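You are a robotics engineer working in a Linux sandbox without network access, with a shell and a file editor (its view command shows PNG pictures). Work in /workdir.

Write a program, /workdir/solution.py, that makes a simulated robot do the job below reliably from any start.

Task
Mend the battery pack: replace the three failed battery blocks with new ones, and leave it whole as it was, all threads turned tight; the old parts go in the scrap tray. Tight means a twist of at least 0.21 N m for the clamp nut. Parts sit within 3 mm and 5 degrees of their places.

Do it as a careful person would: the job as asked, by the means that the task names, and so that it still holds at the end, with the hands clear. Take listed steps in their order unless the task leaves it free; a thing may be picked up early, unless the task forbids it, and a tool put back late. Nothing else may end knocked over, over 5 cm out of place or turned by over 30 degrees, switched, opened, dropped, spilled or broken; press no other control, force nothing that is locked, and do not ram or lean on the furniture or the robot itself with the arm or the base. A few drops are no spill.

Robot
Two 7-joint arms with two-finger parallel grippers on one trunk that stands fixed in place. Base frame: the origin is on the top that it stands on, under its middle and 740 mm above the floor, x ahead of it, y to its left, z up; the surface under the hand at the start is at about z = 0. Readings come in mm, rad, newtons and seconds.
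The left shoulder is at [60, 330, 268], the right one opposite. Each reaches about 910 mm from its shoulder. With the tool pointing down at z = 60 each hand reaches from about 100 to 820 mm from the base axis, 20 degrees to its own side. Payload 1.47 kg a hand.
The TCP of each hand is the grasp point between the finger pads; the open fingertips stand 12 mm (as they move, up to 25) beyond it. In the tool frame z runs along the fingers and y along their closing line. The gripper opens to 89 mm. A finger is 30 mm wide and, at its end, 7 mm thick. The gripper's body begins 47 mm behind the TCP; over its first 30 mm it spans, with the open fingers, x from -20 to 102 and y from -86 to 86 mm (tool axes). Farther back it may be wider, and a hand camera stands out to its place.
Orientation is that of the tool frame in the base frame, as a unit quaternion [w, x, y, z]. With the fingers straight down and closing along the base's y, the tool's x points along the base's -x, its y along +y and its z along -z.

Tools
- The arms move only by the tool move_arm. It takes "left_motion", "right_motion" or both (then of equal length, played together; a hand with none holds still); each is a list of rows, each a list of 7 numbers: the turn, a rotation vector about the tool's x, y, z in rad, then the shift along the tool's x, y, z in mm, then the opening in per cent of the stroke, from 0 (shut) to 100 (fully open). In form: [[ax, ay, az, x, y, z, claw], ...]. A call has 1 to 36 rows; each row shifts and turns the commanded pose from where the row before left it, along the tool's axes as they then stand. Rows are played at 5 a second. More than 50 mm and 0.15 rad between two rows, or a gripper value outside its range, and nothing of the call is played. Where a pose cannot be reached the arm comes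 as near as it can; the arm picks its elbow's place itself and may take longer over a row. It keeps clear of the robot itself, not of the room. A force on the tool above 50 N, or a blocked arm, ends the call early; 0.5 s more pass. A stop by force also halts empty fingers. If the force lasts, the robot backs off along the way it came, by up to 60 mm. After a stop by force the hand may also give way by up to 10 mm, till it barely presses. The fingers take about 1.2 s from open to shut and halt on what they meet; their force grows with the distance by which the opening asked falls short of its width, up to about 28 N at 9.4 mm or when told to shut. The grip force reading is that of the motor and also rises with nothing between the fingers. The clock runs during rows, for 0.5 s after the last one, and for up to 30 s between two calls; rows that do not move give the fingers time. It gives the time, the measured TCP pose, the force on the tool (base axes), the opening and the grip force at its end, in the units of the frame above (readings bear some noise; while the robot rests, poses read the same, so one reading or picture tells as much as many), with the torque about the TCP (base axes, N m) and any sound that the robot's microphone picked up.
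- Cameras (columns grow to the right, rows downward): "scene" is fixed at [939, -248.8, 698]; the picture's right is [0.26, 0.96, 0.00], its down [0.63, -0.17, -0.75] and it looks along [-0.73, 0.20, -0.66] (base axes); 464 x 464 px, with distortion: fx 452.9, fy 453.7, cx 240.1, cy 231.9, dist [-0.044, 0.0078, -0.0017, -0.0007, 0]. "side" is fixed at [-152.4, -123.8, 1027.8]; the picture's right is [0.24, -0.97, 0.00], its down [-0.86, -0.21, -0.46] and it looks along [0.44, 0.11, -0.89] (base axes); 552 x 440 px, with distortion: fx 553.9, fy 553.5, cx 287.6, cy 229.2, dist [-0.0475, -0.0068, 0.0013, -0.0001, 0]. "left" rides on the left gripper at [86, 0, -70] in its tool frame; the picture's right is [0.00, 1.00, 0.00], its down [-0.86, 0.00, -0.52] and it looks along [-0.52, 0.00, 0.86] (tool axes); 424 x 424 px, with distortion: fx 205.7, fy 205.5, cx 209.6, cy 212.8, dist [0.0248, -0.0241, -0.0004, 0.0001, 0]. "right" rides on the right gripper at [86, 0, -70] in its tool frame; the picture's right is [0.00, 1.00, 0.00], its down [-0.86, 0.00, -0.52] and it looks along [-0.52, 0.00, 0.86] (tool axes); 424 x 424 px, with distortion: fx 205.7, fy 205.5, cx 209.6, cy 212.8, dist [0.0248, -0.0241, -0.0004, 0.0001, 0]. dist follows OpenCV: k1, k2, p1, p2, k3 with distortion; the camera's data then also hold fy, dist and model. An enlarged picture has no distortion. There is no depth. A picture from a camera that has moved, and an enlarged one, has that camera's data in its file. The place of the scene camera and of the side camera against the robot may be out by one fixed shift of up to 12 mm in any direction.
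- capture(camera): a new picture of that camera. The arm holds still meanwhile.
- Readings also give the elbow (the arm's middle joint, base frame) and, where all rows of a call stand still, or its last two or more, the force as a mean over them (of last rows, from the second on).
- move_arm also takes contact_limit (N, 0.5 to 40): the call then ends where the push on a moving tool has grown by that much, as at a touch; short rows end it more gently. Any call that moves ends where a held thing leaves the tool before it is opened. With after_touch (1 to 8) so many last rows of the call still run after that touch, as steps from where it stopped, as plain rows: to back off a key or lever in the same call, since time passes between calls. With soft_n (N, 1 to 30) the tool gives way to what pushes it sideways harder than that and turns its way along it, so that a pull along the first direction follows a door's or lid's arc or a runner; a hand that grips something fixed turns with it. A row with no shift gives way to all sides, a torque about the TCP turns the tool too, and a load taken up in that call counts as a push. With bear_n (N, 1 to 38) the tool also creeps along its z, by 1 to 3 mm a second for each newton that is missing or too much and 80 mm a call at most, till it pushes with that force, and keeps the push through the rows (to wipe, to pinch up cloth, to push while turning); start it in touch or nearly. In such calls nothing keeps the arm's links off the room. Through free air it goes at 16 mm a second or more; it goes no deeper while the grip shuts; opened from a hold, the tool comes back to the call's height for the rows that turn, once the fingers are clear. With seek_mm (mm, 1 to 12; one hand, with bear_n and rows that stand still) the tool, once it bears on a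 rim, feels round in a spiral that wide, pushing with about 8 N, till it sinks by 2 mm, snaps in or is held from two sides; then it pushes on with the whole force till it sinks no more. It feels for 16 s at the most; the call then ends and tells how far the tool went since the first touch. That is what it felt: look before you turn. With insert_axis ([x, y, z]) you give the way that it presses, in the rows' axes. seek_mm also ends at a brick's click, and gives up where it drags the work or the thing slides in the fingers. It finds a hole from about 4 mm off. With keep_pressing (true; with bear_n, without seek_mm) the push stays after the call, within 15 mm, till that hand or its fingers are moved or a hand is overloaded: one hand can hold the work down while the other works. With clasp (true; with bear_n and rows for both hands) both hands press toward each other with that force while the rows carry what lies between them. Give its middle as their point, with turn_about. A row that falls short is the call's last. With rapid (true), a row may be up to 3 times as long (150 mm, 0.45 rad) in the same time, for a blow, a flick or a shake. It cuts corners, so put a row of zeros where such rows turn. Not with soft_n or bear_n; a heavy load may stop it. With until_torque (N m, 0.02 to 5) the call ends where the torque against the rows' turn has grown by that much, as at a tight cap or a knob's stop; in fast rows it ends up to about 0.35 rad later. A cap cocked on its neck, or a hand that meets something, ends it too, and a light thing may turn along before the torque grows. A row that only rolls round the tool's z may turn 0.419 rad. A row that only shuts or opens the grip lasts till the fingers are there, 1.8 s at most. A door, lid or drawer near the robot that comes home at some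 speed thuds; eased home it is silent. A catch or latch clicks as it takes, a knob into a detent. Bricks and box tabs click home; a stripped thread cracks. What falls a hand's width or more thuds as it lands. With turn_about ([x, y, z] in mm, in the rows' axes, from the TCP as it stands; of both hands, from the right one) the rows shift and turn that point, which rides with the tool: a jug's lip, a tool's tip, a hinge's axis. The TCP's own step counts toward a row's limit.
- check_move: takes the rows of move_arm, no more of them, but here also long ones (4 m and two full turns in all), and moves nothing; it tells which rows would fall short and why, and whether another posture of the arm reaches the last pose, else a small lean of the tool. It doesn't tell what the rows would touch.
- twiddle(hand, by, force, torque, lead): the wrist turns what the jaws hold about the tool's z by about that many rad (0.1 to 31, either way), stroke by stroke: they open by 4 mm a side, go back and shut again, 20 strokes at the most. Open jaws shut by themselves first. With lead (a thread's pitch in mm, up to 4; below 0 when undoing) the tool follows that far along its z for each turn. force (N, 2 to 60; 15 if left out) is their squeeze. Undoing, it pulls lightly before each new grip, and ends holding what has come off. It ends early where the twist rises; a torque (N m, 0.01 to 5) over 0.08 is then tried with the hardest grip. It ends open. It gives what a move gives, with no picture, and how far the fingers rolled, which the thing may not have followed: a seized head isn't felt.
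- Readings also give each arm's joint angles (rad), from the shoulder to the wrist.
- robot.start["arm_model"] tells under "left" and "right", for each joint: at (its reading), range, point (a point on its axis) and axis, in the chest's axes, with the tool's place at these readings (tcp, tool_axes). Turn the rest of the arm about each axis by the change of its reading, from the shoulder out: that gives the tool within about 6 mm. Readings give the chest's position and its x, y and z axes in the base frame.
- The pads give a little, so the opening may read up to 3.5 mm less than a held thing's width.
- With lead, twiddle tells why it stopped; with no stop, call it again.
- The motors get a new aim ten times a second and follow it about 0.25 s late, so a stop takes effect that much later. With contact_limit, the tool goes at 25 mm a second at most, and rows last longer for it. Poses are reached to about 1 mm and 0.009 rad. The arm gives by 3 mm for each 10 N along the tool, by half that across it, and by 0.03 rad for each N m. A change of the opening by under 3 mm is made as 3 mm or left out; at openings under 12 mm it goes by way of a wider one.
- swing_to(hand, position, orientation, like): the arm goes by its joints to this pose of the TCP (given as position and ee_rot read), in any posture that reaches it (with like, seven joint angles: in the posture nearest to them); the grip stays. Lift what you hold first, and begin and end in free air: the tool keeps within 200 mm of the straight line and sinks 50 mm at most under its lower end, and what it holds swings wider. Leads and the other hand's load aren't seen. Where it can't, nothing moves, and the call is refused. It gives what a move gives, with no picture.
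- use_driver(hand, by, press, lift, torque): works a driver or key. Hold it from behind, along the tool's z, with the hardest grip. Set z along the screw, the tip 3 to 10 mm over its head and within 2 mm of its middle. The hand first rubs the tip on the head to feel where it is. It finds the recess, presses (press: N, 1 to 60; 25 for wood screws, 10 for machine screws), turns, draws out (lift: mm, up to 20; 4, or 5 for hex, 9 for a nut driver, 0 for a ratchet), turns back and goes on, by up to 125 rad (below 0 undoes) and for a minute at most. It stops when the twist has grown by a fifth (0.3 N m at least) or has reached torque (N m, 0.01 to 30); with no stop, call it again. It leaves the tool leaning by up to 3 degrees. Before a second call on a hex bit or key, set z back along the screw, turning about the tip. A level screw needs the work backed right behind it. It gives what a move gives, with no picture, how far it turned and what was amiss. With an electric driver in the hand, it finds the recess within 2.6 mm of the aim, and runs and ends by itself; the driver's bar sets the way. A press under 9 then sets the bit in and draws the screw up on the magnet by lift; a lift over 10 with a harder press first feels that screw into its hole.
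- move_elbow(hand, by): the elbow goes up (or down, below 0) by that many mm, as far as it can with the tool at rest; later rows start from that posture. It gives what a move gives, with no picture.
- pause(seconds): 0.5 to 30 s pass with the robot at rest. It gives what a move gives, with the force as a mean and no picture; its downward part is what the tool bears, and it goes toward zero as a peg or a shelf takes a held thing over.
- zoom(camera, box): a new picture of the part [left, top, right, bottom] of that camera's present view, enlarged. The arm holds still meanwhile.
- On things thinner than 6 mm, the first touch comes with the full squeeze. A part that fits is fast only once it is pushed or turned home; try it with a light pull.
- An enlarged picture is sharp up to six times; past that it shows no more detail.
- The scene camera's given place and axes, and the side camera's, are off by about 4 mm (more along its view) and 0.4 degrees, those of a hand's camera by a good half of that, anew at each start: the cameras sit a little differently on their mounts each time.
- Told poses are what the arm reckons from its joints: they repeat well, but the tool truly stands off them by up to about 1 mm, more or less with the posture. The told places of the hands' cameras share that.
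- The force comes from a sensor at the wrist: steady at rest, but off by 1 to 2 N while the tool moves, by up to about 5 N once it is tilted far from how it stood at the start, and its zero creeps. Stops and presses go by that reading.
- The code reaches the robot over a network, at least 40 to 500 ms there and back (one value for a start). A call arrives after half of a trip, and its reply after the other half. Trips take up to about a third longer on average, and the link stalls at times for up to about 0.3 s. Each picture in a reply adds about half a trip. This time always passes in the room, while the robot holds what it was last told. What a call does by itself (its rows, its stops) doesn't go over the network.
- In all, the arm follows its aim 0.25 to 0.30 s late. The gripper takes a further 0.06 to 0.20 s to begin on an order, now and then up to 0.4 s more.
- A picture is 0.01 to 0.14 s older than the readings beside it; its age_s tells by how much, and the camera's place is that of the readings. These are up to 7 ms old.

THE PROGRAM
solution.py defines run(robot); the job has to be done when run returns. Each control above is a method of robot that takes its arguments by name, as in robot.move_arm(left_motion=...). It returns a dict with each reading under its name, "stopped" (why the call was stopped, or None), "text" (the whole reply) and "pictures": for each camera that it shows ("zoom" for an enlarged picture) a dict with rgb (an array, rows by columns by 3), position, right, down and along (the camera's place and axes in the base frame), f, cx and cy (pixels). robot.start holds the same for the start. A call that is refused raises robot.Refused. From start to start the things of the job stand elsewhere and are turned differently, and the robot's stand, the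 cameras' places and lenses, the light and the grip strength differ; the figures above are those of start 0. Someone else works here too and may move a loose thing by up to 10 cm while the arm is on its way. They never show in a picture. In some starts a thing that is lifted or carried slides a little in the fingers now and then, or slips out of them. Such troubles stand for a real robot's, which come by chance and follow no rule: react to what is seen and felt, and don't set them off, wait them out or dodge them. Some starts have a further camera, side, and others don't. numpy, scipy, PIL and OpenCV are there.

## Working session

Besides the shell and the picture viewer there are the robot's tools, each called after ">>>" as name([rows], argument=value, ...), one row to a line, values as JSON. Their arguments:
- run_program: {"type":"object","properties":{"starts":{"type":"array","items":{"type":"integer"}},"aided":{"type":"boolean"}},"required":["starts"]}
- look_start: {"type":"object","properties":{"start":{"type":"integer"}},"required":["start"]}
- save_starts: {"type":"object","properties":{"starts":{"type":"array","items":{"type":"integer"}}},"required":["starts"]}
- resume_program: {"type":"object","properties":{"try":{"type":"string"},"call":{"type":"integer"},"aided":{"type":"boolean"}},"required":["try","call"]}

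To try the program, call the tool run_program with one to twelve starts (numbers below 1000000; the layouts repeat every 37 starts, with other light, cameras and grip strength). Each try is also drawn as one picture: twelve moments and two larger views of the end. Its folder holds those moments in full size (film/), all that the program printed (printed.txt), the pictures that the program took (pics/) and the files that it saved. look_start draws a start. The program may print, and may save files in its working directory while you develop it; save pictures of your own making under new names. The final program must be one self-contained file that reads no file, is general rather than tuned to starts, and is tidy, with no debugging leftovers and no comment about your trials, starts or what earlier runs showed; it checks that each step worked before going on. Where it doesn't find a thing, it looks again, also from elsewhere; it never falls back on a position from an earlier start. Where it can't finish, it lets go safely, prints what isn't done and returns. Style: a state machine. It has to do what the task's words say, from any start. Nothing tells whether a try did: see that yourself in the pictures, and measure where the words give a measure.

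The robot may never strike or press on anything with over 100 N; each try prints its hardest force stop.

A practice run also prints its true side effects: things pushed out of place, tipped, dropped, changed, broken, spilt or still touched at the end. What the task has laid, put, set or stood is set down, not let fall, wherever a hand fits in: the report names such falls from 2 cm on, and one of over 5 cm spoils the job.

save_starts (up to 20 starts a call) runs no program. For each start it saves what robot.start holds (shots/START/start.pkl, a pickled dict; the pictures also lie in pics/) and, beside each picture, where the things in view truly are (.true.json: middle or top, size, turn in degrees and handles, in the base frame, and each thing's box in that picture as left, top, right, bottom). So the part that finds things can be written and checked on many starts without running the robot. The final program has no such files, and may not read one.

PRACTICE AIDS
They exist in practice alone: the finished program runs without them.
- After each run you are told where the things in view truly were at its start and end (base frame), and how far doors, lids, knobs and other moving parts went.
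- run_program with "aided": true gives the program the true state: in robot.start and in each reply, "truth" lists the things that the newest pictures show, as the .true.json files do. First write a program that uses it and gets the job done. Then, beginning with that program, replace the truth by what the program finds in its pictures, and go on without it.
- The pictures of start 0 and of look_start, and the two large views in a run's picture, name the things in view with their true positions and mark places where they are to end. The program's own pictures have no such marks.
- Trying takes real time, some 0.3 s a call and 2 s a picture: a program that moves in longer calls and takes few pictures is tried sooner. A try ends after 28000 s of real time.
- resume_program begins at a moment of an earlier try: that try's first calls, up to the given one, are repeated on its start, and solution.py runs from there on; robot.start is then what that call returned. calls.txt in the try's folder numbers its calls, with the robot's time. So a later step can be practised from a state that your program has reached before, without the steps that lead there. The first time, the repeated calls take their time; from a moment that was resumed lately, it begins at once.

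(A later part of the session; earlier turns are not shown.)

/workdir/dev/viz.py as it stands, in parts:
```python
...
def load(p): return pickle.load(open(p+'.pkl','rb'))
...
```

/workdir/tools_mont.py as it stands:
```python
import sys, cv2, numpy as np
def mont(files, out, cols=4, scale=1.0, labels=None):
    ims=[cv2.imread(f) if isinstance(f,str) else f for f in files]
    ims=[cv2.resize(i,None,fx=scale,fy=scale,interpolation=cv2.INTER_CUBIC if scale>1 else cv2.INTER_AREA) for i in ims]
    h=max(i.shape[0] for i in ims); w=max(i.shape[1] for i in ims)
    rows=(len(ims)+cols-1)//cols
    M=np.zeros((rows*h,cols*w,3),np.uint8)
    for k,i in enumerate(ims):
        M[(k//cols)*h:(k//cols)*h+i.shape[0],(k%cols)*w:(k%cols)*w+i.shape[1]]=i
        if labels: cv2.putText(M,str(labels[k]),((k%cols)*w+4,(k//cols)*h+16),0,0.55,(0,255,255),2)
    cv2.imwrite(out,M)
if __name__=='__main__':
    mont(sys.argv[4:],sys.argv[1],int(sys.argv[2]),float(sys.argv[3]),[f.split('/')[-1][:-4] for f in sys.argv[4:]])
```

View /workdir/tmp/m.png

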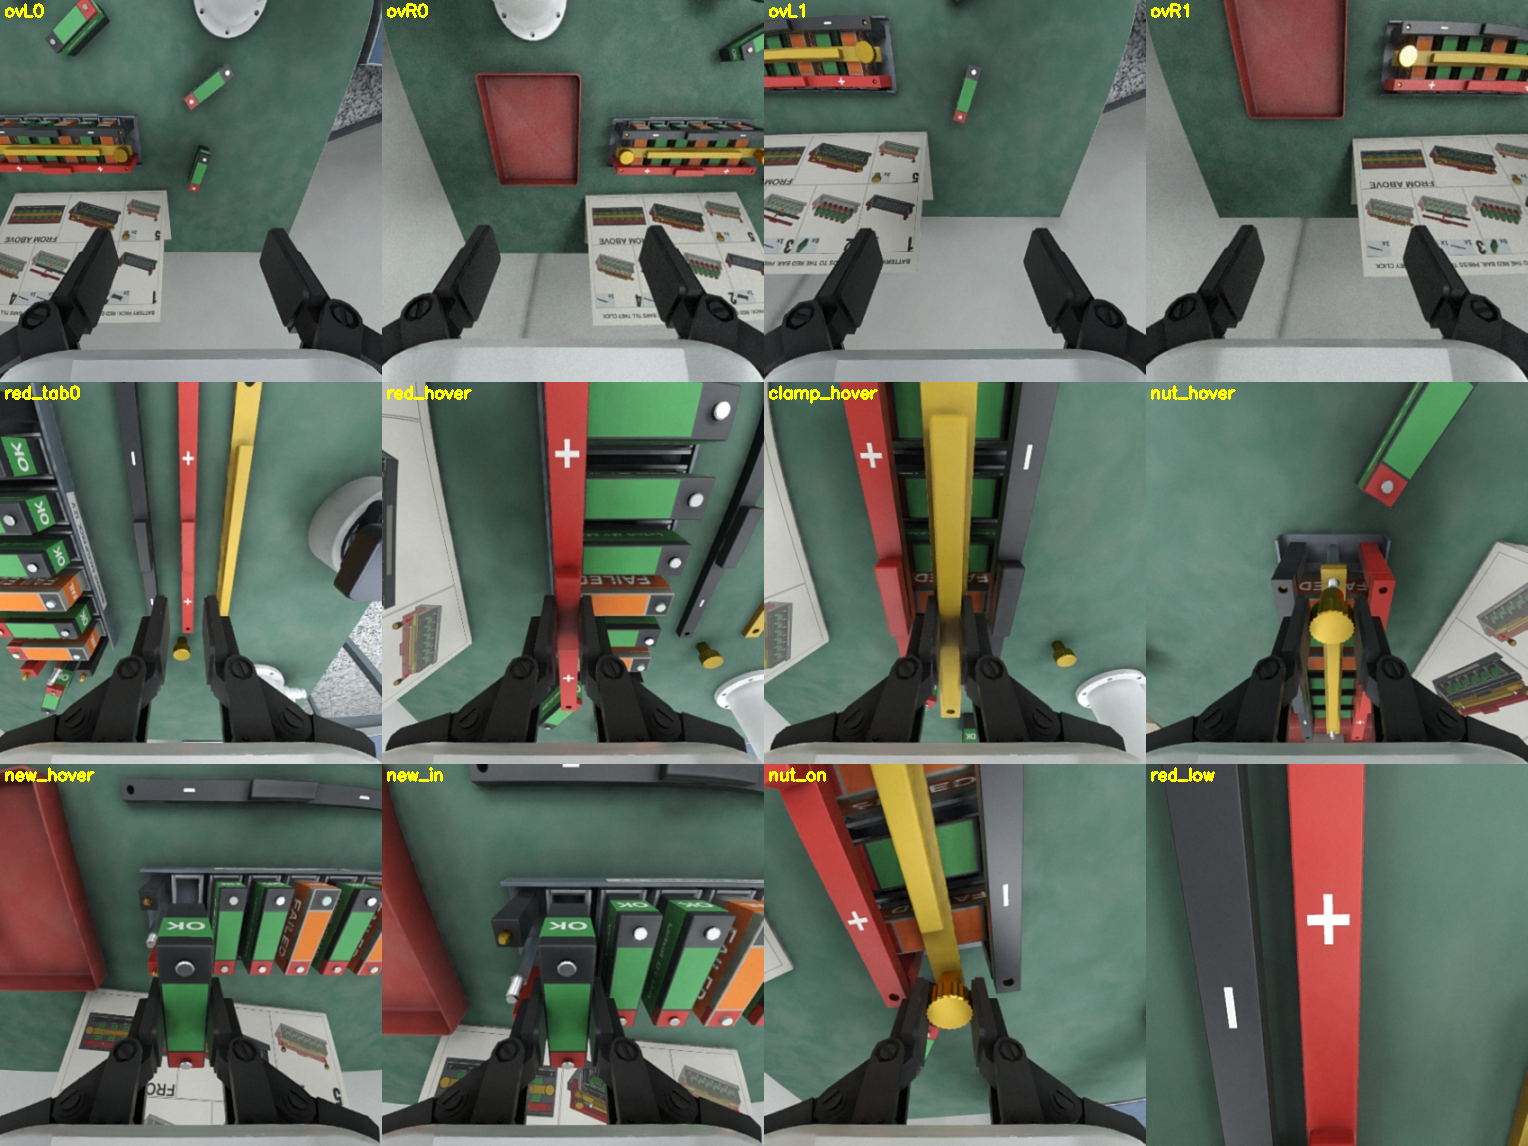

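```bash
cd /workdir; cat dev/e9.py dev/e10.py | cut -c1-220; cat dev/t2.py | cut -c1-220; python - <<'E'
import pickle
s=pickle.load(open('shots/0/start.pkl','rb'))
print(s.keys()); m=s['arm_model']['left']; 
for k,v in m.items(): print(k,v)
E
```

```text
def fine(a,p,yaw,n=4):
    p=np.array(p,float); off=np.zeros(3); oy=0
    for k in range(n):
        a.go(p+off+[0,0,4],yaw+oy+(2 if k else 0)); a.go(p+off,yaw+oy); m,R=a.meas()
        e=p-m; ey=(yaw-yaw_of(R)+180)%360-180
        if np.abs(e[:2]).max()<0.4 and abs(ey)<0.2: break
def get(b,name,near,c='scene'):
    b.cap(c); T=[t for t in b.truth if t['name']==name and 'centre' in t]
    t=min(T,key=lambda t:np.linalg.norm(np.array(t['centre'][:2])-near)); log('   T',name,t['centre'],t['yaw'],t.get('tilt'),t.get('foot_top_z')); return t
def spin(a,deg,pitch=0,tag='spin',**kw):
    n=int(np.ceil(abs(np.radians(deg))/0.41)); return a.play([[0,0,-np.radians(deg)/n,0,0,-pitch*deg/360/n]]*n,tag,**kw)
def run(robot):
    b=B(robot); L,R=b.L,b.R
    x,y=365,40
    for name,xx,v in (('red bus bar',190,38),('black bus bar',240,-38)):
        c0=None
        for k in range(4):
            t=get(b,name,[xx,21]); c=t['centre']; yw=90+(t['yaw']+90+90)%180-90
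            if c==c0: break
            c0=c
            L.go([c[0],c[1],150],yw,claw=24); get(b,name,[xx,21]); b.cap('left',name[:3]+f'_tab{k}'); fine(L,[c[0],c[1],60],yw)
        b.zoom('left',[110,0,310,200],name[:3]+'_low')
        L.play([[0,0,0,0,0,2.8]]*10,'down',contact_limit=6); L.grip(0)
        L.go(L.p+[0,0,130]); L.go([x+v,y,160],90); fine(L,[x+v,y,125],90); L.rest()
        b.cap('left',name[:3]+'_hover'); get(b,name,[x+v,y],'left')
        b.zoom('left',[160,0,260,100],name[:3]+'_hoverz')
        L.play([[0,0,0,0,0,1.5]]*24,'ins',contact_limit=3); L.rest(); get(b,name,[x+v,y],'left')
        b.zoom('left',[160,0,260,100],name[:3]+'_touchz')
        for lim in (5,6,8):
            L.play([[0,0,0,0,0,1.2]]*6,'ins',contact_limit=lim); L.rest(); get(b,name,[x+v,y],'left')
        L.grip(27); L.go(L.p+[0,0,60]); get(b,name,[x+v,y],'left')
    t=get(b,'clamp bar',[141,22]); c=t['centre']; yw=90+(t['yaw']+90+90)%180-90
    L.go([c[0],c[1],150],yw,claw=32); fine(L,[c[0],c[1],70],yw); L.play([[0,0,0,0,0,3]]*12,'down',contact_limit=6); L.grip(0)
    L.go(L.p+[0,0,130]); L.go([x,y,160],90); fine(L,[x,y,128],90); L.rest()
    b.cap('left','clamp_hover'); get(b,'clamp bar',[x,y],'left')
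    L.play([[0,0,0,0,0,1.5]]*24,'ins',contact_limit=4); L.rest(); get(b,'clamp bar',[x,y],'left')
    L.grip(24); L.go(L.p+[0,0,60]); get(b,'clamp bar',[x,y],'left')
    t=get(b,'clamp nut',[200,201]); c=t['centre']
    L.go([c[0],c[1],160],270,claw=45); fine(L,[c[0],c[1],70],270); L.play([[0,0,0,0,0,2.8]]*10,'down',contact_limit=6); L.grip(0)
    L.go(L.p+[0,0,120]); L.go([x,y+140,160],270); fine(L,[x,y+140,135],270); get(b,'clamp nut',[x,y+140],'left')
    b.cap('left','nut_hover')
    L.play([[0,0,0,0,0,1.5]]*12,'ins',contact_limit=3); L.rest(); get(b,'clamp nut',[x,y+140],'left')
    L.play([[0,0,0,0,0,1.2]],'push')
    for k in range(11):
        y0=L.yaw(); r=spin(L,-270,1.25,'tighten',until_torque=0.3); L.rest(); get(b,'clamp nut',[x,y+140],'left')
        if r['stopped']: break
        L.grip(37); spin(L,270); L.grip(0)
    b.cap('left','nut_on')
def fine(a,p,yaw,n=4):
    p=np.array(p,float); off=np.zeros(3); oy=0
    for k in range(n):
        a.go(p+off+[0,0,4],yaw+oy+(2 if k else 0)); a.go(p+off,yaw+oy); m,R=a.meas()
        e=p-m; ey=(yaw-yaw_of(R)+180)%360-180
        if np.abs(e[:2]).max()<0.4 and abs(ey)<0.2: break
def get(b,name,near,c='scene'):
    b.cap(c); T=[t for t in b.truth if t['name']==name and 'centre' in t]
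    t=min(T,key=lambda t:np.linalg.norm(np.array(t['centre'][:2])-near)); log('   T',name,t['centre'],t['yaw'],t.get('tilt'),t.get('foot_top_z')); return t
def spin(a,deg,pitch=0,tag='spin',**kw):
    n=int(np.ceil(abs(np.radians(deg))/0.41)); return a.play([[0,0,-np.radians(deg)/n,0,0,-pitch*deg/360/n]]*n,tag,**kw)
def run(robot):
    b=B(robot); L,R=b.L,b.R
    x,y=365,40
    L.grip(37); L.go(L.p+[0,0,60]); L.go([x,y,170],90)
    name='red bus bar'; v=38
    L.go([x+v,y,150],90,claw=28); fine(L,[x+v,y,130],90); L.play([[0,0,0,0,0,2.1]]*10,'down',contact_limit=6); L.grip(0)
    for f in (10,15,20,25,30):
        L.play([[0]*6]*5,'bear',bear_n=f); t=get(b,name,[x+v,y],'left')
        if t['centre'][2]<85: break
    L.play([[0,0,0,0,0,-1.2]],'pull'); L.rest(); get(b,name,[x+v,y],'left')
    L.grip(27); L.go(L.p+[0,0,60]); get(b,name,[x+v,y],'left')
    name='black bus bar'; v=-38
    L.go([x+v,y,150],90,claw=28); fine(L,[x+v,y,130],90); L.play([[0,0,0,0,0,2.1]]*10,'down',contact_limit=6); L.grip(0)
    for k in range(7):
        L.play([[0,0,0,0,0,1.5]]+[[0]*6]*3,'push'); t=get(b,name,[x+v,y],'left')
        if t['centre'][2]<85: break
    L.grip(27); L.go(L.p+[0,0,60]); get(b,name,[x+v,y],'left')
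    L.go([270,300,260],0)
    t=get(b,'clamp nut',[170,-170]); c=t['centre']
    R.go([c[0],c[1],160],0,claw=45); t=get(b,'clamp nut',[170,-170]); c=t['centre']; fine(R,[c[0],c[1],70],0); R.play([[0,0,0,0,0,2.8]]*10,'down',contact_limit=6); R.grip(0)
    R.go(R.p+[0,0,120]); R.go([x,y-140,160],0); fine(R,[x+1.5,y-140,135],0); get(b,'clamp nut',[x,y-140],'right'); get(b,'clamp bar',[x,y-140],'right')
    b.cap('right','nut_hover')
    R.play([[0,0,0,0,0,1.5]]*12,'ins',contact_limit=4); R.rest(); get(b,'clamp nut',[x,y-140],'right')
    R.play([[0,0,0,0,0,1.2]],'push')
    for k in range(12):
        y0=R.yaw(); r=spin(R,-270,1.25,'tighten',until_torque=0.3); get(b,'clamp nut',[x,y-140],'right'); get(b,'clamp bar',[x,y-140],'right')
        if r['stopped']: break
        R.grip(37); spin(R,270); R.grip(0)
    R.rest(); log(r['text'])
    b.cap('right','nut_on')
    r=spin(R,-10,1.25,'tighten',until_torque=0.2); R.rest(); get(b,'clamp nut',[x,y-140],'right')
    R.grip(37); R.go(R.p+[0,0,80]); b.tr('scene',['bar','nut'])
import sys; sys.path.insert(0,'dev')
from viz import *
import time
marks={'handle':[('red',patch(38,0,96,14,60))],'rib':[('brass',patch(0,0,92,12,190))],'nutL':[('brass',rings(0,140,(105.5,13.5)))],'nutR':[('brass',rings(0,-140,(105.5,13.5)))],
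 'redbody':placed([('red',box((-149,149),(-8,8),(0,BAR_BODY)))],SEATS['red bar']),'holes':placed([m for m in RED_BAR.marks if m[0]=='hole'],SEATS['red bar']),
 'labels':[('orange',patch(0,u,68,54,22)) for u in (105,21,-105)]+[('green',patch(0,u,68,54,22)) for u in (63,-21,-63)]}
res={k:[] for k in marks}; R=[]
for s in (0,2,3,5,7,8,10,12,13,16,18,19):
    d=f'runs/008_start{s}/'; TR=pickle.load(open(d+'truth.pkl','rb'))
    c=[t for t in TR if t['name']=='clamp bar'][0]['centre']
    for h in ('left','right'):
        vs=[mkview(load(d+f'cal{h}{k}'),h) for k in range(5)]
        t0=time.time()
        T=detect(vs[:1],WHOLE_PACK,c[:2],(20,20),3)[0][1]
        T,M,q0=fit(vs[:1],WHOLE_PACK,T,[5,5,.01,.01,.01,2],(6,3,1.5),[3,3,6,.3,.3,.3])
        for v in vs: v.camera=v.told@M
        T2,M2,q=fit(vs,WHOLE_PACK,T,[5,5,.01,.15,.15,2],(8,5,3,1.5,1),[3,3,3,.3,.3,.3]); M=M@M2
        for v in vs: v.camera=v.told@M
        e=untwist(T2)-[*c[:2],0,0,0,0]; R.append(np.r_[e,untwist(M),q])
        if s in (0,10): print(s,h[0],'q %.2f %.2f'%(q0,q),'pack',e,'mount',untwist(M),round(time.time()-t0,1))
        for k,m in marks.items():
            X,_,q=fit(vs,Model(None,m,None,0,0),T2,[2,2,3,.01,.01,.01],(3,1.5,1)); res[k].append(np.r_[untwist(inv(T2)@X)[:3],q])
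R=np.array(R); print('mean',R.mean(0)); print('std',R.std(0))
for k,v in res.items(): print(k,np.median(v,0),np.std(v,0))
dict_keys(['stopped', 'text', 'clock', 'left_position', 'left_ee_rot', 'left_ft_force', 'left_ft_torque', 'left_width', 'left_gripper_force', 'left_joint angles', 'left_elbow', 'right_position', 'right_ee_rot', 'right_ft_force', 'right_ft_torque', 'right_width', 'right_gripper_force', 'right_joint angles', 'right_elbow', 'chest position', 'chest axes', 'pictures', 'arm_model'])
at [1.06151, -0.39741, -0.38834, 2.06787, -0.14172, 1.44758, -2.4274]
range [[-3.05433, 3.05433], [-2.02458, 2.05949], [-3.05433, 3.05433], [-0.05236, 3.15905], [-3.05433, 3.05433], [-1.65806, 3.10669], [-3.05433, 3.05433]]
point [[60.0, 330.0, 0.0], [60.0, 330.0, 0.0], [4.7, 429.0, 270.2], [43.9, 399.6, 289.0], [314.3, 178.0, 322.3], [314.3, 178.0, 322.3], [370.9, 127.6, 225.1]]
axis [[0.0, 0.0, -1.0], [0.8731, 0.4875, 0.0], [0.1887, -0.3379, -0.9221], [0.6379, 0.7561, -0.1466], [-0.7463, 0.6538, 0.1248], [0.6583, 0.7527, -0.0064], [0.0058, 0.0035, 1.0]]
slides [False, False, False, False, False, False, False]
tcp [370.0, 127.1, 75.3]
tool_axes [[-1.0, 0.0044, 0.0057], [0.0044, 1.0, -0.0035], [-0.0058, -0.0035, -1.0]]
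```

```bash
cd /workdir; cat dev/e8.py | cut -c1-200; grep -v "^   T" runs/010_start1/log.txt | grep -A1 -E " (ins|down|push)" | cut -c1-230 | head -50; echo; grep -v "^   T" runs/011_start1/log.txt | grep -E " (push|bear|pull|tighten|rest)" | cut -c1-230 | head -40
```

```text
def fine(a,p,yaw,n=4):
    p=np.array(p,float); off=np.zeros(3); oy=0
    for k in range(n):
        a.go(p+off+[0,0,4],yaw+oy+(2 if k else 0)); a.go(p+off,yaw+oy); m,R=a.meas()
        e=p-m; ey=(yaw-yaw_of(R)+180)%360-180
        if np.abs(e[:2]).max()<0.4 and abs(ey)<0.2: break
def get(b,name,near,c='scene'):
    b.cap(c); T=[t for t in b.truth if t['name']==name and 'centre' in t]
    t=min(T,key=lambda t:np.linalg.norm(np.array(t['centre'][:2])-near)); log('   T',name,t['centre'],t['yaw'],t.get('tilt'),t.get('foot_top_z')); return t
def run(robot):
    b=B(robot); L,R=b.L,b.R
    x,y=365,40
    R.go([250,-200,260],-270); R.play([[0,0,-0.3927,0,0,0]]*12); R.go([250,-330,260],0)
    b.tr('side' if 0 else 'scene')
    t=get(b,'battery block',[275,282])
    c=t['centre']; yw=(t['yaw']+90+45)%360-45
    L.go([c[0],c[1],170],yw,claw=50); L.go([c[0],c[1],100]); L.play([[0,0,0,0,0,3.3]]*12,'down',contact_limit=6)
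    L.grip(0); L.go(L.p+[0,0,110]); L.go([x,y-105,175],0); L.rest()
    b.cap('left','new_hover'); b.tr('left',['battery'])
    fine(L,[x,y-105,150],0)
    L.go([x,y-105,105]); b.cap('left','new_in')
    L.play([[0,0,0,0,0,3]]*15,'ins',contact_limit=6); L.rest()
    b.tr('left',['battery'])
    L.play([[0,0,0,0,0,1.5]]*10,'ins',contact_limit=12); L.rest()
    b.tr('left',['battery'])
    L.grip(28.5); L.rest(); L.go(L.p+[0,0,110]); b.tr('left',['battery'])
    for name,xx,v in (('red bus bar',190,38),('black bus bar',240,-38)):
        t=get(b,name,[xx,21]); c=t['centre']; yw=90+(t['yaw']+90+90)%180-90
        L.go([c[0],c[1],150],yw,claw=35); fine(L,[c[0],c[1],70],yw); L.play([[0,0,0,0,0,3]]*13,'down',contact_limit=6); L.grip(0)
        L.go(L.p+[0,0,130]); L.go([x+v,y,160],90); fine(L,[x+v,y,125],90); L.rest()
        b.cap('left',name[:3]+'_hover'); get(b,name,[x+v,y],'left')
        L.play([[0,0,0,0,0,1.5]]*24,'ins',contact_limit=3); L.rest(); get(b,name,[x+v,y],'left')
        for lim in (5,6,8):
            L.play([[0,0,0,0,0,1.2]]*6,'ins',contact_limit=lim); L.rest(); get(b,name,[x+v,y],'left')
        L.grip(27); L.go(L.p+[0,0,60]); get(b,name,[x+v,y],'left')
    t=get(b,'clamp bar',[141,22]); c=t['centre']; yw=90+(t['yaw']+90+90)%180-90
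    L.go([c[0],c[1],150],yw,claw=32); fine(L,[c[0],c[1],70],yw); L.play([[0,0,0,0,0,3]]*12,'down',contact_limit=6); L.grip(0)
    L.go(L.p+[0,0,130]); L.go([x,y,160],90); fine(L,[x,y,128],90); L.rest()
    b.cap('left','clamp_hover'); get(b,'clamp bar',[x,y],'left')
    L.play([[0,0,0,0,0,1.5]]*24,'ins',contact_limit=4); L.rest(); get(b,'clamp bar',[x,y],'left')
    L.grip(24); L.go(L.p+[0,0,60]); get(b,'clamp bar',[x,y],'left')
    t=get(b,'clamp nut',[200,201]); c=t['centre']
    L.go([c[0],c[1],160],270,claw=45); fine(L,[c[0],c[1],70],270); L.play([[0,0,0,0,0,2.8]]*10,'down',contact_limit=6); L.grip(0)
    L.go(L.p+[0,0,120]); L.go([x,y+140,160],270); fine(L,[x,y+140,135],270); get(b,'clamp nut',[x,y+140],'left')
    L.play([[0,0,0,0,0,1.5]]*12,'ins',contact_limit=3); L.rest(); get(b,'clamp nut',[x,y+140],'left')
    b.cap('left','nut_on')
430.1 l down{'contact_limit': 6} p[213.8   2.1  41.6] yaw89.8 dp[0.8 0.1 9.6] dr[-0.   -5.66  2.83] F[0.0, 0.6, 0.6] T[-0.02, 0.01, 0.0] w21.6 g0.0 ['stops so far: 2, the hardest at 50 N', "stopped in row 9 (left hand): the force 
431.5 l grip p[213.9   2.   42.1] yaw89.9 dp[ 0.1 -0.1  0.5] dr[ 1.41  1.42 -1.42] F[0.07, 0.46, 1.25] T[0.07, -0.01, 0.05] w14.0 g28.1 ['stops so far: 2, the hardest at 50 N']
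--
438.9 l ins{'contact_limit': 3} p[402.8  40.5 122.2] yaw89.8 dp[-0.2  0.5 33.2] dr[ 2.83 -0.    2.83] F[0.0, 0.1, -1.4] T[0.01, 0.01, 0.0] w14.0 g28.7 ['stops so far: 2, the hardest at 50 N', "stopped in row 3 (left hand): the for
440.1 l rest p[402.8  40.5 122.2] yaw89.8 dp[0. 0. 0.] dr[0. 0. 0.] F[-0.19, 0.41, -1.49] T[0.0, 0.02, 0.02] w14.0 g27.7 ['stops so far: 2, the hardest at 50 N']
442.1 l ins{'contact_limit': 5} p[402.6  40.2 115.4] yaw89.8 dp[-0.22 -0.3   0.4 ] dr[-1.42 -4.24  0.01] F[-0.5, 0.0, -0.1] T[0.19, -0.01, 0.04] w14.0 g27.9 ['stops so far: 2, the hardest at 50 N']
443.4 l rest p[402.5  40.2 115.4] yaw89.8 dp[-0.32 -0.3   0.4 ] dr[-1.42 -4.24  0.01] F[-0.34, -0.15, -0.18] T[0.18, -0.03, 0.02] w14.0 g28.0 ['stops so far: 2, the hardest at 50 N']
444.8 l ins{'contact_limit': 6} p[402.6  40.1 115.3] yaw89.8 dp[-0.24 -0.4   7.5 ] dr[-0.01 -5.66  0.01] F[-0.6, 0.1, 0.6] T[0.17, 0.0, 0.04] w14.0 g27.8 ['stops so far: 2, the hardest at 50 N', "stopped in row 4 (left hand): the 
446.0 l rest p[402.7  40.1 115.3] yaw89.8 dp[0.1 0.  0. ] dr[-1.41  1.42  0.  ] F[-0.74, -0.1, 0.44] T[0.18, -0.02, 0.07] w14.0 g27.3 ['stops so far: 2, the hardest at 50 N']
447.5 l ins{'contact_limit': 8} p[402.7  40.  115.3] yaw89.8 dp[ 0.08 -0.14  7.2 ] dr[0. 0. 0.] F[-0.6, 0.2, 0.7] T[0.14, -0.01, 0.04] w14.0 g28.3 ['stops so far: 2, the hardest at 50 N', "stopped in row 4 (left hand): the force o
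448.7 l rest p[402.7  40.  115.3] yaw89.8 dp[0. 0. 0.] dr[-1.41  1.42  0.  ] F[-0.82, 0.09, 0.67] T[0.16, 0.0, 0.06] w14.0 g27.5 ['stops so far: 2, the hardest at 50 N']
--
462.5 l down{'contact_limit': 6} p[240.4  20.6  32.8] yaw89.8 dp[-0.6 -0.4  0.8] dr[2.83 5.66 2.83] F[-0.2, 0.2, 0.0] T[-0.01, -0.03, 0.0] w21.2 g0.1 ['stops so far: 2, the hardest at 50 N']
463.9 l grip p[240.3  20.6  33. ] yaw89.9 dp[-0.7 -0.4  1. ] dr[1.41 7.07 1.41] F[-0.34, 0.15, 0.3] T[0.01, -0.04, 0.0] w16.0 g27.9 ['stops so far: 2, the hardest at 50 N']
--
471.9 l ins{'contact_limit': 3} p[327.4  39.3 111.8] yaw89.9 dp[ 0.4 -0.7 22.8] dr[-2.83 -5.65  1.41] F[-0.1, -0.8, -1.6] T[0.04, -0.02, -0.01] w16.0 g28.0 ['stops so far: 2, the hardest at 50 N', "stopped in row 10 (left hand): t
473.1 l rest p[327.4  39.3 111.8] yaw89.9 dp[0. 0. 0.] dr[0. 0. 0.] F[-0.02, -0.58, -1.49] T[0.04, 0.0, 0.0] w16.0 g27.7 ['stops so far: 2, the hardest at 50 N']
475.3 l ins{'contact_limit': 5} p[327.2  39.5 106.6] yaw89.8 dp[-0.18  0.16  2.  ] dr[1.42 9.89 1.43] F[-1.2, -0.1, 0.1] T[-0.05, -0.08, -0.02] w16.0 g27.9 ['stops so far: 2, the hardest at 50 N', "stopped in row 6 (left hand): th
476.5 l rest p[327.2  39.4 106.6] yaw89.8 dp[ 0.  -0.1  0. ] dr[0. 0. 0.] F[-0.84, 0.06, -0.08] T[-0.04, -0.06, 0.0] w16.0 g27.8 ['stops so far: 2, the hardest at 50 N']
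478.0 l ins{'contact_limit': 6} p[327.2  39.4 106.3] yaw89.8 dp[ 0.01 -0.07  6.9 ] dr[1.42 1.41 0.  ] F[-0.8, 0.3, 0.8] T[0.04, -0.03, -0.04] w16.0 g28.0 ['stops so far: 2, the hardest at 50 N', "stopped in row 4 (left hand): the 
479.2 l rest p[327.3  39.5 106.9] yaw89.9 dp[0.1 0.1 0.6] dr[-2.83 -5.65 -1.42] F[-1.36, -0.37, 0.77] T[-0.25, 0.06, 0.01] w16.0 g28.0 ['stops so far: 2, the hardest at 50 N']
480.8 l ins{'contact_limit': 8} p[327.2  39.4 106.3] yaw90.0 dp[0.   0.04 7.2 ] dr[-1.41 -1.41 -2.83] F[-1.0, 0.9, 1.1] T[-0.09, 0.02, -0.05] w16.0 g27.8 ['stops so far: 2, the hardest at 50 N', "stopped in row 4 (left hand): the 
482.0 l rest p[327.3  39.4 106.6] yaw89.9 dp[0.1 0.  0.3] dr[-2.83 -2.83  1.41] F[-1.77, -0.54, 0.92] T[-0.31, 0.05, 0.0] w16.0 g27.3 ['stops so far: 2, the hardest at 50 N']
--
496.2 l down{'contact_limit': 6} p[141.1  22.1  33.1] yaw90.2 dp[ 0.1  0.1 -0.9] dr[ 1.41 -7.07 -2.83] F[-0.2, 0.7, -0.1] T[-0.09, -0.03, 0.0] w27.2 g0.0 ['stops so far: 2, the hardest at 50 N']
497.6 l grip p[141.1  21.9  33.6] yaw90.2 dp[ 0.1 -0.1 -0.4] dr[ 1.41 -7.07 -2.83] F[-0.09, 0.3, 0.41] T[-0.06, -0.04, -0.03] w12.1 g28.1 ['stops so far: 2, the hardest at 50 N']
--
511.3 l ins{'contact_limit': 4} p[365.6  40.  101.9] yaw90.0 dp[0.6 0.  9.9] dr[ 2.83 -5.66 -0.  ] F[-0.2, 0.0, 0.3] T[0.18, 0.0, 0.01] w12.1 g27.8 ['stops so far: 2, the hardest at 50 N', "stopped in row 20 (left hand): the force
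512.5 l rest p[365.6  40.1 102. ] yaw90.0 dp[0.  0.1 0.1] dr[-0.    2.83 -0.  ] F[-0.18, -0.07, 0.19] T[0.16, -0.01, -0.01] w12.1 g27.7 ['stops so far: 2, the hardest at 50 N']
--
527.1 l down{'contact_limit': 6} p[200.  200.8  41.2] yaw-90.2 dp[ 0.  -0.2 -0.8] dr[-0.   -0.    2.83] F[0.1, 0.3, -0.2] T[-0.02, 0.01, -0.01] w40.3 g0.0 ['stops so far: 2, the hardest at 50 N']
528.5 l grip p[200.1 200.8  41.2] yaw-90.2 dp[ 0.1 -0.2 -0.8] dr[-0.   -2.83  2.83] F[0.02, 0.36, -0.18] T[-0.01, 0.03, -0.01] w28.1 g28.0 ['stops so far: 2, the hardest at 50 N']
--
540.1 l ins{'contact_limit': 3} p[364.3 180.  124.6] yaw-89.8 dp[-0.7  0.   7.6] dr[-2.83  2.83 -2.83] F[0.3, 0.4, 0.2] T[-0.03, 0.05, -0.02] w28.1 g27.7 ['stops so far: 2, the hardest at 50 N', "stopped in row 9 (left hand): the 
541.3 l rest p[364.3 180.  124.6] yaw-89.8 dp[0. 0. 0.] dr[0. 0. 0.] F[0.25, 0.43, 0.1] T[-0.02, 0.06, -0.02] w28.1 g27.6 ['stops so far: 2, the hardest at 50 N']
542.2 l push p[364.4 180.  124.6] yaw-89.8 dp[ 0.1 -0.   1.2] dr[0. 0. 0.] F[-0.8, 1.2, 2.6] T[-0.01, 0.06, -0.02] w28.1 g27.4 ['stops so far: 2, the hardest at 50 N']
545.3 l tighten{'until_torque': 0.3} p[364.3 179.8 123.7] yaw-0.2 dp[-0.01 -0.21  1.24] dr[2.84 0.82 6.83] F[-2.2, -0.2, 3.3] T[-0.21, -0.03, 0.01] w28.1 g27.9 ['stops so far: 2, the hardest at 50 N']

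638.3 l bear{'bear_n': 10} p[402.7  40.  109.7] yaw90.0 dp[ 0.  -0.2  0.1] dr[ 0.    2.83 -0.  ] F[-2.92, 4.32, 9.45] T[-0.03, 0.05, 0.03] w14.0 g28.5 ['stops so far: 2, the hardest at 50 N']
640.0 l bear{'bear_n': 15} p[402.7  40.  109.7] yaw90.0 dp[0. 0. 0.] dr[0. 0. 0.] F[-4.78, 5.29, 14.5] T[0.02, 0.08, 0.08] w14.0 g28.1 ['stops so far: 2, the hardest at 50 N']
641.8 l bear{'bear_n': 20} p[402.7  40.  109.6] yaw90.0 dp[ 0.   0.  -0.1] dr[0. 0. 0.] F[-5.98, 7.12, 19.32] T[0.03, 0.09, 0.06] w14.0 g27.8 ['stops so far: 2, the hardest at 50 N']
643.5 l bear{'bear_n': 25} p[402.7  40.  109.5] yaw90.0 dp[ 0.   0.  -0.1] dr[-0.   -2.83  0.  ] F[-7.03, 9.23, 24.33] T[0.07, 0.15, 0.06] w14.0 g28.2 ['stops so far: 2, the hardest at 50 N']
645.2 l bear{'bear_n': 30} p[402.5  40.4 108.7] yaw90.0 dp[-0.2  0.4 -0.8] dr[0. 0. 0.] F[-8.81, 12.21, 29.26] T[0.38, 0.25, 0.08] w14.0 g27.9 ['heard: snap', 'stops so far: 2, the hardest at 50 N']
646.1 l pull p[402.5  40.4 108.7] yaw90.0 dp[ 0.    0.01 -1.2 ] dr[0. 0. 0.] F[-7.0, 14.0, 27.6] T[-0.01, 0.27, 0.14] w14.0 g27.8 ['stops so far: 2, the hardest at 50 N']
647.3 l rest p[402.5  40.4 108.7] yaw90.0 dp[ 0.    0.01 -1.2 ] dr[0. 0. 0.] F[-6.45, 11.11, 25.99] T[0.09, 0.07, -0.02] w14.0 g27.9 ['stops so far: 2, the hardest at 50 N']
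658.2 l push p[326.7  39.9  96.5] yaw90.0 dp[0.01 0.   1.5 ] dr[0. 0. 0.] F[-2.95, -0.79, 1.78] T[0.02, 0.02, 0.04] w16.0 g27.6 ['stops so far: 2, the hardest at 50 N']
659.8 l push p[326.7  39.9  96.5] yaw90.0 dp[0.02 0.01 3.  ] dr[0. 0. 0.] F[-3.71, 0.99, 6.07] T[0.04, 0.04, 0.05] w16.0 g28.3 ['stops so far: 2, the hardest at 50 N']
661.2 l push p[326.7  39.9  96.4] yaw90.0 dp[0.03 0.01 4.4 ] dr[0. 0. 0.] F[-4.2, 2.06, 8.77] T[0.07, 0.05, 0.04] w16.0 g28.2 ['stops so far: 2, the hardest at 50 N']
662.8 l push p[326.7  39.8  96.4] yaw90.0 dp[ 0.03 -0.08  5.9 ] dr[ 2.83 -0.    0.  ] F[-4.59, 2.89, 11.03] T[0.06, 0.06, 0.05] w16.0 g28.2 ['stops so far: 2, the hardest at 50 N']
664.3 l push p[326.7  39.6  96.3] yaw90.0 dp[ 0.04 -0.28  7.3 ] dr[2.83 2.83 0.01] F[-5.32, 4.49, 15.59] T[0.11, 0.1, 0.06] w16.0 g28.2 ['stops so far: 2, the hardest at 50 N']
665.8 l push p[326.7  39.4  96.3] yaw90.0 dp[ 0.05 -0.47  8.8 ] dr[2.83 2.83 0.01] F[-5.79, 5.72, 18.05] T[0.13, 0.11, 0.06] w16.0 g27.7 ['stops so far: 2, the hardest at 50 N']
667.3 l push p[326.7  39.4  96.3] yaw90.0 dp[ 0.06 -0.47 10.3 ] dr[ 2.83 -0.    0.  ] F[-6.6, 7.92, 22.81] T[0.13, 0.13, 0.07] w16.0 g28.0 ['stops so far: 2, the hardest at 50 N']
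700.4 r rest p[366.5 -99.4 128.2] yaw0.1 dp[0.1 0.1 0. ] dr[0. 0. 0.] F[-0.65, 0.06, 0.77] T[-0.05, -0.01, 0.0] w28.1 g27.3 ['stops so far: 2, the hardest at 50 N']
701.3 r push p[366.5 -99.4 128.2] yaw0.1 dp[0.1 0.1 1.2] dr[0. 0. 0.] F[-1.0, -0.3, 3.0] T[-0.06, -0.04, 0.0] w28.1 g27.9 ['stops so far: 2, the hardest at 50 N']
704.3 r tighten{'until_torque': 0.3} p[367.4 -99.3 127.9] yaw89.7 dp[1.   0.2  1.84] dr[ 1.41 -3.41  7.66] F[0.2, -0.3, 6.0] T[-0.05, 0.0, 0.01] w28.1 g27.5 ['stops so far: 2, the hardest at 50 N']
714.0 r tighten{'until_torque': 0.3} p[366.1 -99.3 124.1] yaw90.0 dp[-0.21  0.2  -0.46] dr[-6.01  5.66  3.98] F[-0.2, 0.0, -0.1] T[-0.02, 0.0, 0.0] w0.0 g22.8 ['stops so far: 2, the hardest at 50 N']
723.5 r tighten{'until_torque': 0.3} p[366.5 -99.4 123.5] yaw89.8 dp[-0.01 -0.    0.14] dr[-6.    2.84  4.82] F[0.4, -0.4, 0.3] T[0.06, 0.09, 0.01] w0.0 g22.9 ['stops so far: 2, the hardest at 50 N']
732.6 r tighten{'until_torque': 0.3} p[366.3 -99.8 121.8] yaw90.0 dp[-0.5  -0.4  -0.86] dr[-0.6   4.25  6.  ] F[0.5, 0.0, 0.5] T[-0.02, 0.08, 0.01] w0.0 g22.9 ['stops so far: 2, the hardest at 50 N']
741.8 r tighten{'until_torque': 0.3} p[366.3 -99.9 120.8] yaw90.1 dp[-0.1  -1.2  -0.06] dr[ 4.    2.83 -3.41] F[0.2, -0.1, 0.2] T[0.0, 0.05, 0.0] w0.0 g22.6 ['stops so far: 2, the hardest at 50 N']
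751.1 r tighten{'until_torque': 0.3} p[366.7 -99.4 119.5] yaw89.8 dp[ 0.2  -0.2  -0.46] dr[-4.24  3.41  4.83] F[-0.3, 0.2, 0.2] T[-0.05, -0.02, 0.01] w0.0 g22.8 ['stops so far: 2, the hardest at 50 N']
760.3 r tighten{'until_torque': 0.3} p[367.  -99.1 117.9] yaw89.7 dp[ 0.4   0.19 -0.56] dr[ 4.25 10.25  9.64] F[-0.3, 0.1, 0.2] T[-0.03, -0.02, 0.01] w0.0 g22.8 ['stops so far: 2, the hardest at 50 N']
769.6 r tighten{'until_torque': 0.3} p[366.  -99.1 116.7] yaw89.9 dp[-0.6   0.4  -1.06] dr[-5.42 -4.24 -0.58] F[0.1, 0.3, 0.2] T[-0.05, 0.04, 0.01] w0.0 g22.4 ['stops so far: 2, the hardest at 50 N']
778.6 r tighten{'until_torque': 0.3} p[366.2 -99.4 115.5] yaw90.0 dp[-0.2  -0.   -0.96] dr[3.41 6.24 0.  ] F[-0.6, 0.2, 0.3] T[-0.04, -0.05, 0.01] w0.0 g23.0 ['stops so far: 2, the hardest at 50 N']
788.0 r tighten{'until_torque': 0.3} p[366.  -99.4 115. ] yaw89.8 dp[-0.4  -0.3  -0.16] dr[-0.58  8.24  0.82] F[-0.2, 0.2, 0.1] T[-0.04, -0.01, 0.01] w0.0 g22.9 ['stops so far: 2, the hardest at 50 N']
797.5 r tighten{'until_torque': 0.3} p[366.4 -99.6 113.6] yaw90.0 dp[ 0.5  -0.3   0.04] dr[2.82 6.83 3.99] F[-0.2, 0.2, 0.7] T[-0.05, -0.01, 0.0] w0.0 g22.3 ['stops so far: 2, the hardest at 50 N']
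806.5 r tighten{'until_torque': 0.3} p[366.  -99.4 112.1] yaw90.1 dp[-0.2  -0.2  -0.46] dr[-1.42  8.24  0.59] F[-0.1, 0.3, 0.5] T[-0.06, 0.01, 0.0] w0.0 g23.0 ['stops so far: 2, the hardest at 50 N']
813.8 r rest p[366.7 -99.7 112.2] yaw0.1 dp[0. 0. 0.] dr[0. 0. 0.] F[-0.24, 0.03, 0.45] T[-0.05, 0.01, 0.0] w0.0 g22.9 ['stops so far: 2, the hardest at 50 N']
814.7 r tighten{'until_torque': 0.2} p[366.7 -99.4 112.2] yaw-9.9 dp[0.   0.3  0.03] dr[-0.22 -2.34 -0.27] F[-0.1, 0.2, 0.3] T[-0.04, 0.0, 0.02] w0.0 g22.3 ['stops so far: 2, the hardest at 50 N']
815.9 r rest p[366.8 -99.3 112.3] yaw-9.9 dp[0.1  0.4  0.13] dr[-2.04 -0.17 -0.27] F[0.12, 0.22, 0.22] T[-0.06, 0.04, 0.01] w0.0 g22.6 ['stops so far: 2, the hardest at 50 N']
```

```bash
cd /workdir; cat dev/e7.py | cut -c1-200; python tools_mont.py tmp/m.png 5 0.7 runs/008_start2/calleft[0-4].png runs/008_start2/calright[0-4].png; grep -n "reach\|short" runs/008_start*/log.txt | cut -c1-260 | head
```

```text
def yaw2(s):
    y=yaw_of(s.R); j=np.degrees(s.g('joint angles')[6]); c=y-j if s.h=='left' else y+j
    return y
def spin(a,deg):
    n=int(np.ceil(abs(np.radians(deg))/0.41)); a.play([[0,0,-np.radians(deg)/n,0,0,0]]*n,'spin')
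def run(robot):
    b=B(robot); L,R=b.L,b.R
    T=robot.start['truth']; pickle.dump(T,open('truth.pkl','wb'))
    c=[t for t in T if t['name']=='clamp bar'][0]['centre']; x,y=c[:2]
    log('J',L.g('joint angles'),R.g('joint angles'))
    L.go([L.p[0]-30,L.p[1],380],0); R.go([R.p[0]-30,R.p[1],380],0)
    L.go([270,260,380],0); R.go([270,-260,380],0)
    log('J',L.g('joint angles'),R.g('joint angles'))
    b.cap('left','ovL0'); b.cap('right','ovR0')
    L.go([430,260,380],0); R.go([430,-260,380],0)
    b.cap('left','ovL1'); b.cap('right','ovR1')
    L.go([270,330,380],0); R.go([270,-330,380],0)
    for a in (L,R):
        home=a.p.copy()
        a.go([x,y,290],0); b.zoom(a.h,[70,10,350,290],f'cal{a.h}0')
        a.go([x,y,200],0)
        j=a.g('joint angles')[6]; s=(1 if j<0 else -1)*(1 if a.h=='left' else -1)
        for k in range(4):
            if k: spin(a,90*s)
            b.zoom(a.h,[40,0,380,340],f'cal{a.h}{k+1}')
            log('J',a.g('joint angles'))
        a.play([[0,0,0,0,0,-45]]*2); spin(a,-270*s); a.go(home,0)
    if any(t.get('centre')==[201.,297.,33.] for t in T):
        a=L; a.go([300,150,200],0); a.rest(); a.sync()
        rng=np.random.default_rng(0)
        for k in range(8):
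            a.go(np.array([300,150,200])+rng.normal(size=3)*30,rng.normal()*20+20); a.rest()
        for k in range(8):
            d=rng.normal()*0.004; e=rng.normal(size=2)*0.5
            a.play([[0,0,0.04,0,0,-4],[0,0,-0.04+d,e[0],e[1],4]],'outback'); a.rest()
        for P,yw in [((183,342),-39),((133,215),66),((130,220),83),((201,297),-53),((195,310),63),((86,124),-66),((76,107),-31),((206,418),102),((410,550),19)]:
            for yy in (yw,yw+180):
                p0,R0=a.p,a.R; y0=a.yaw(); rows=[]
                yy=(yy+45)%360-45
                for (p,yv) in [([*P,200],y0),([*P,200],(y0+yy)/2),([*P,200],yy),([*P,62],yy)]:
                    Rn=down(yv); rows.append([*m2rv(R0.T@Rn),*(R0.T@(np.array(p)-p0)),40.]); p0,R0=np.array(p,float),Rn
                r=robot.check_move(left_motion=[[float(v) for v in w] for w in rows])
                log('CHECK',P,yy,{k:v for k,v in r.items() if k not in('pictures','truth')})
runs/008_start0/log.txt:69:CHECK (183, 342) -39 {'stopped': None, 'text': "left hand would fall short: row 1, 2, 3, 4 (row 1: the arm would meet the robot's body; short by 53.0 mm and 0.0 rad; no clear posture reaches the last pose from here)", 'left hand woul
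runs/008_start0/log.txt:70:CHECK (183, 342) 141 {'stopped': None, 'text': "left hand would fall short: row 1, 2, 3, 4 (row 1: the arm would meet the robot's body; short by 53.0 mm and 0.0 rad; no clear posture reaches the last pose from here)", 'left hand woul
runs/008_start0/log.txt:71:CHECK (133, 215) 66 {'stopped': None, 'text': "left hand would fall short: row 1, 2, 3, 4 (row 1: the arm would meet the robot's body; short by 21.0 mm and 0.0 rad; another posture of the arm reaches the last pose)", 'left hand would
runs/008_start0/log.txt:72:CHECK (133, 215) 246 {'stopped': None, 'text': "left hand would fall short: row 1, 2, 3, 4 (row 1: the arm would meet the robot's body; short by 21.0 mm and 0.0 rad; another posture of the arm reaches the last pose)", 'left hand woul
runs/008_start0/log.txt:73:CHECK (130, 220) 83 {'stopped': None, 'text': "left hand would fall short: row 1, 2, 3, 4 (row 1: the arm would meet the robot's body; short by 27.0 mm and 0.0 rad; another posture of the arm reaches the last pose)", 'left hand would
runs/008_start0/log.txt:74:CHECK (130, 220) 263 {'stopped': None, 'text': "left hand would fall short: row 1, 2, 3, 4 (row 1: the arm would meet the robot's body; short by 27.0 mm and 0.0 rad; no clear posture reaches the last pose from here; it does with the 
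runs/008_start0/log.txt:75:CHECK (201, 297) 307 {'stopped': None, 'text': "left hand would fall short: row 1, 2, 3, 4 (row 1: the arm would meet the robot's body; short by 5.0 mm and 0.0 rad; another posture of the arm reaches the last pose)", 'left hand would
runs/008_start0/log.txt:76:CHECK (201, 297) 127 {'stopped': None, 'text': "left hand would fall short: row 1, 2, 3, 4 (row 1: the arm would meet the robot's body; short by 5.0 mm and 0.0 rad; another posture of the arm reaches the last pose)", 'left hand would
runs/008_start0/log.txt:77:CHECK (195, 310) 63 {'stopped': None, 'text': "left hand would fall short: row 1, 2, 3, 4 (row 1: the arm would meet the robot's body; short by 20.0 mm and 0.0 rad; no clear posture reaches the last pose from here; it does with the t
runs/008_start0/log.txt:78:CHECK (195, 310) 243 {'stopped': None, 'text': "left hand would fall short: row 1, 2, 3, 4 (row 1: the arm would meet the robot's body; short by 20.0 mm and 0.0 rad; no clear posture reaches the last pose from here; it does with the 
```

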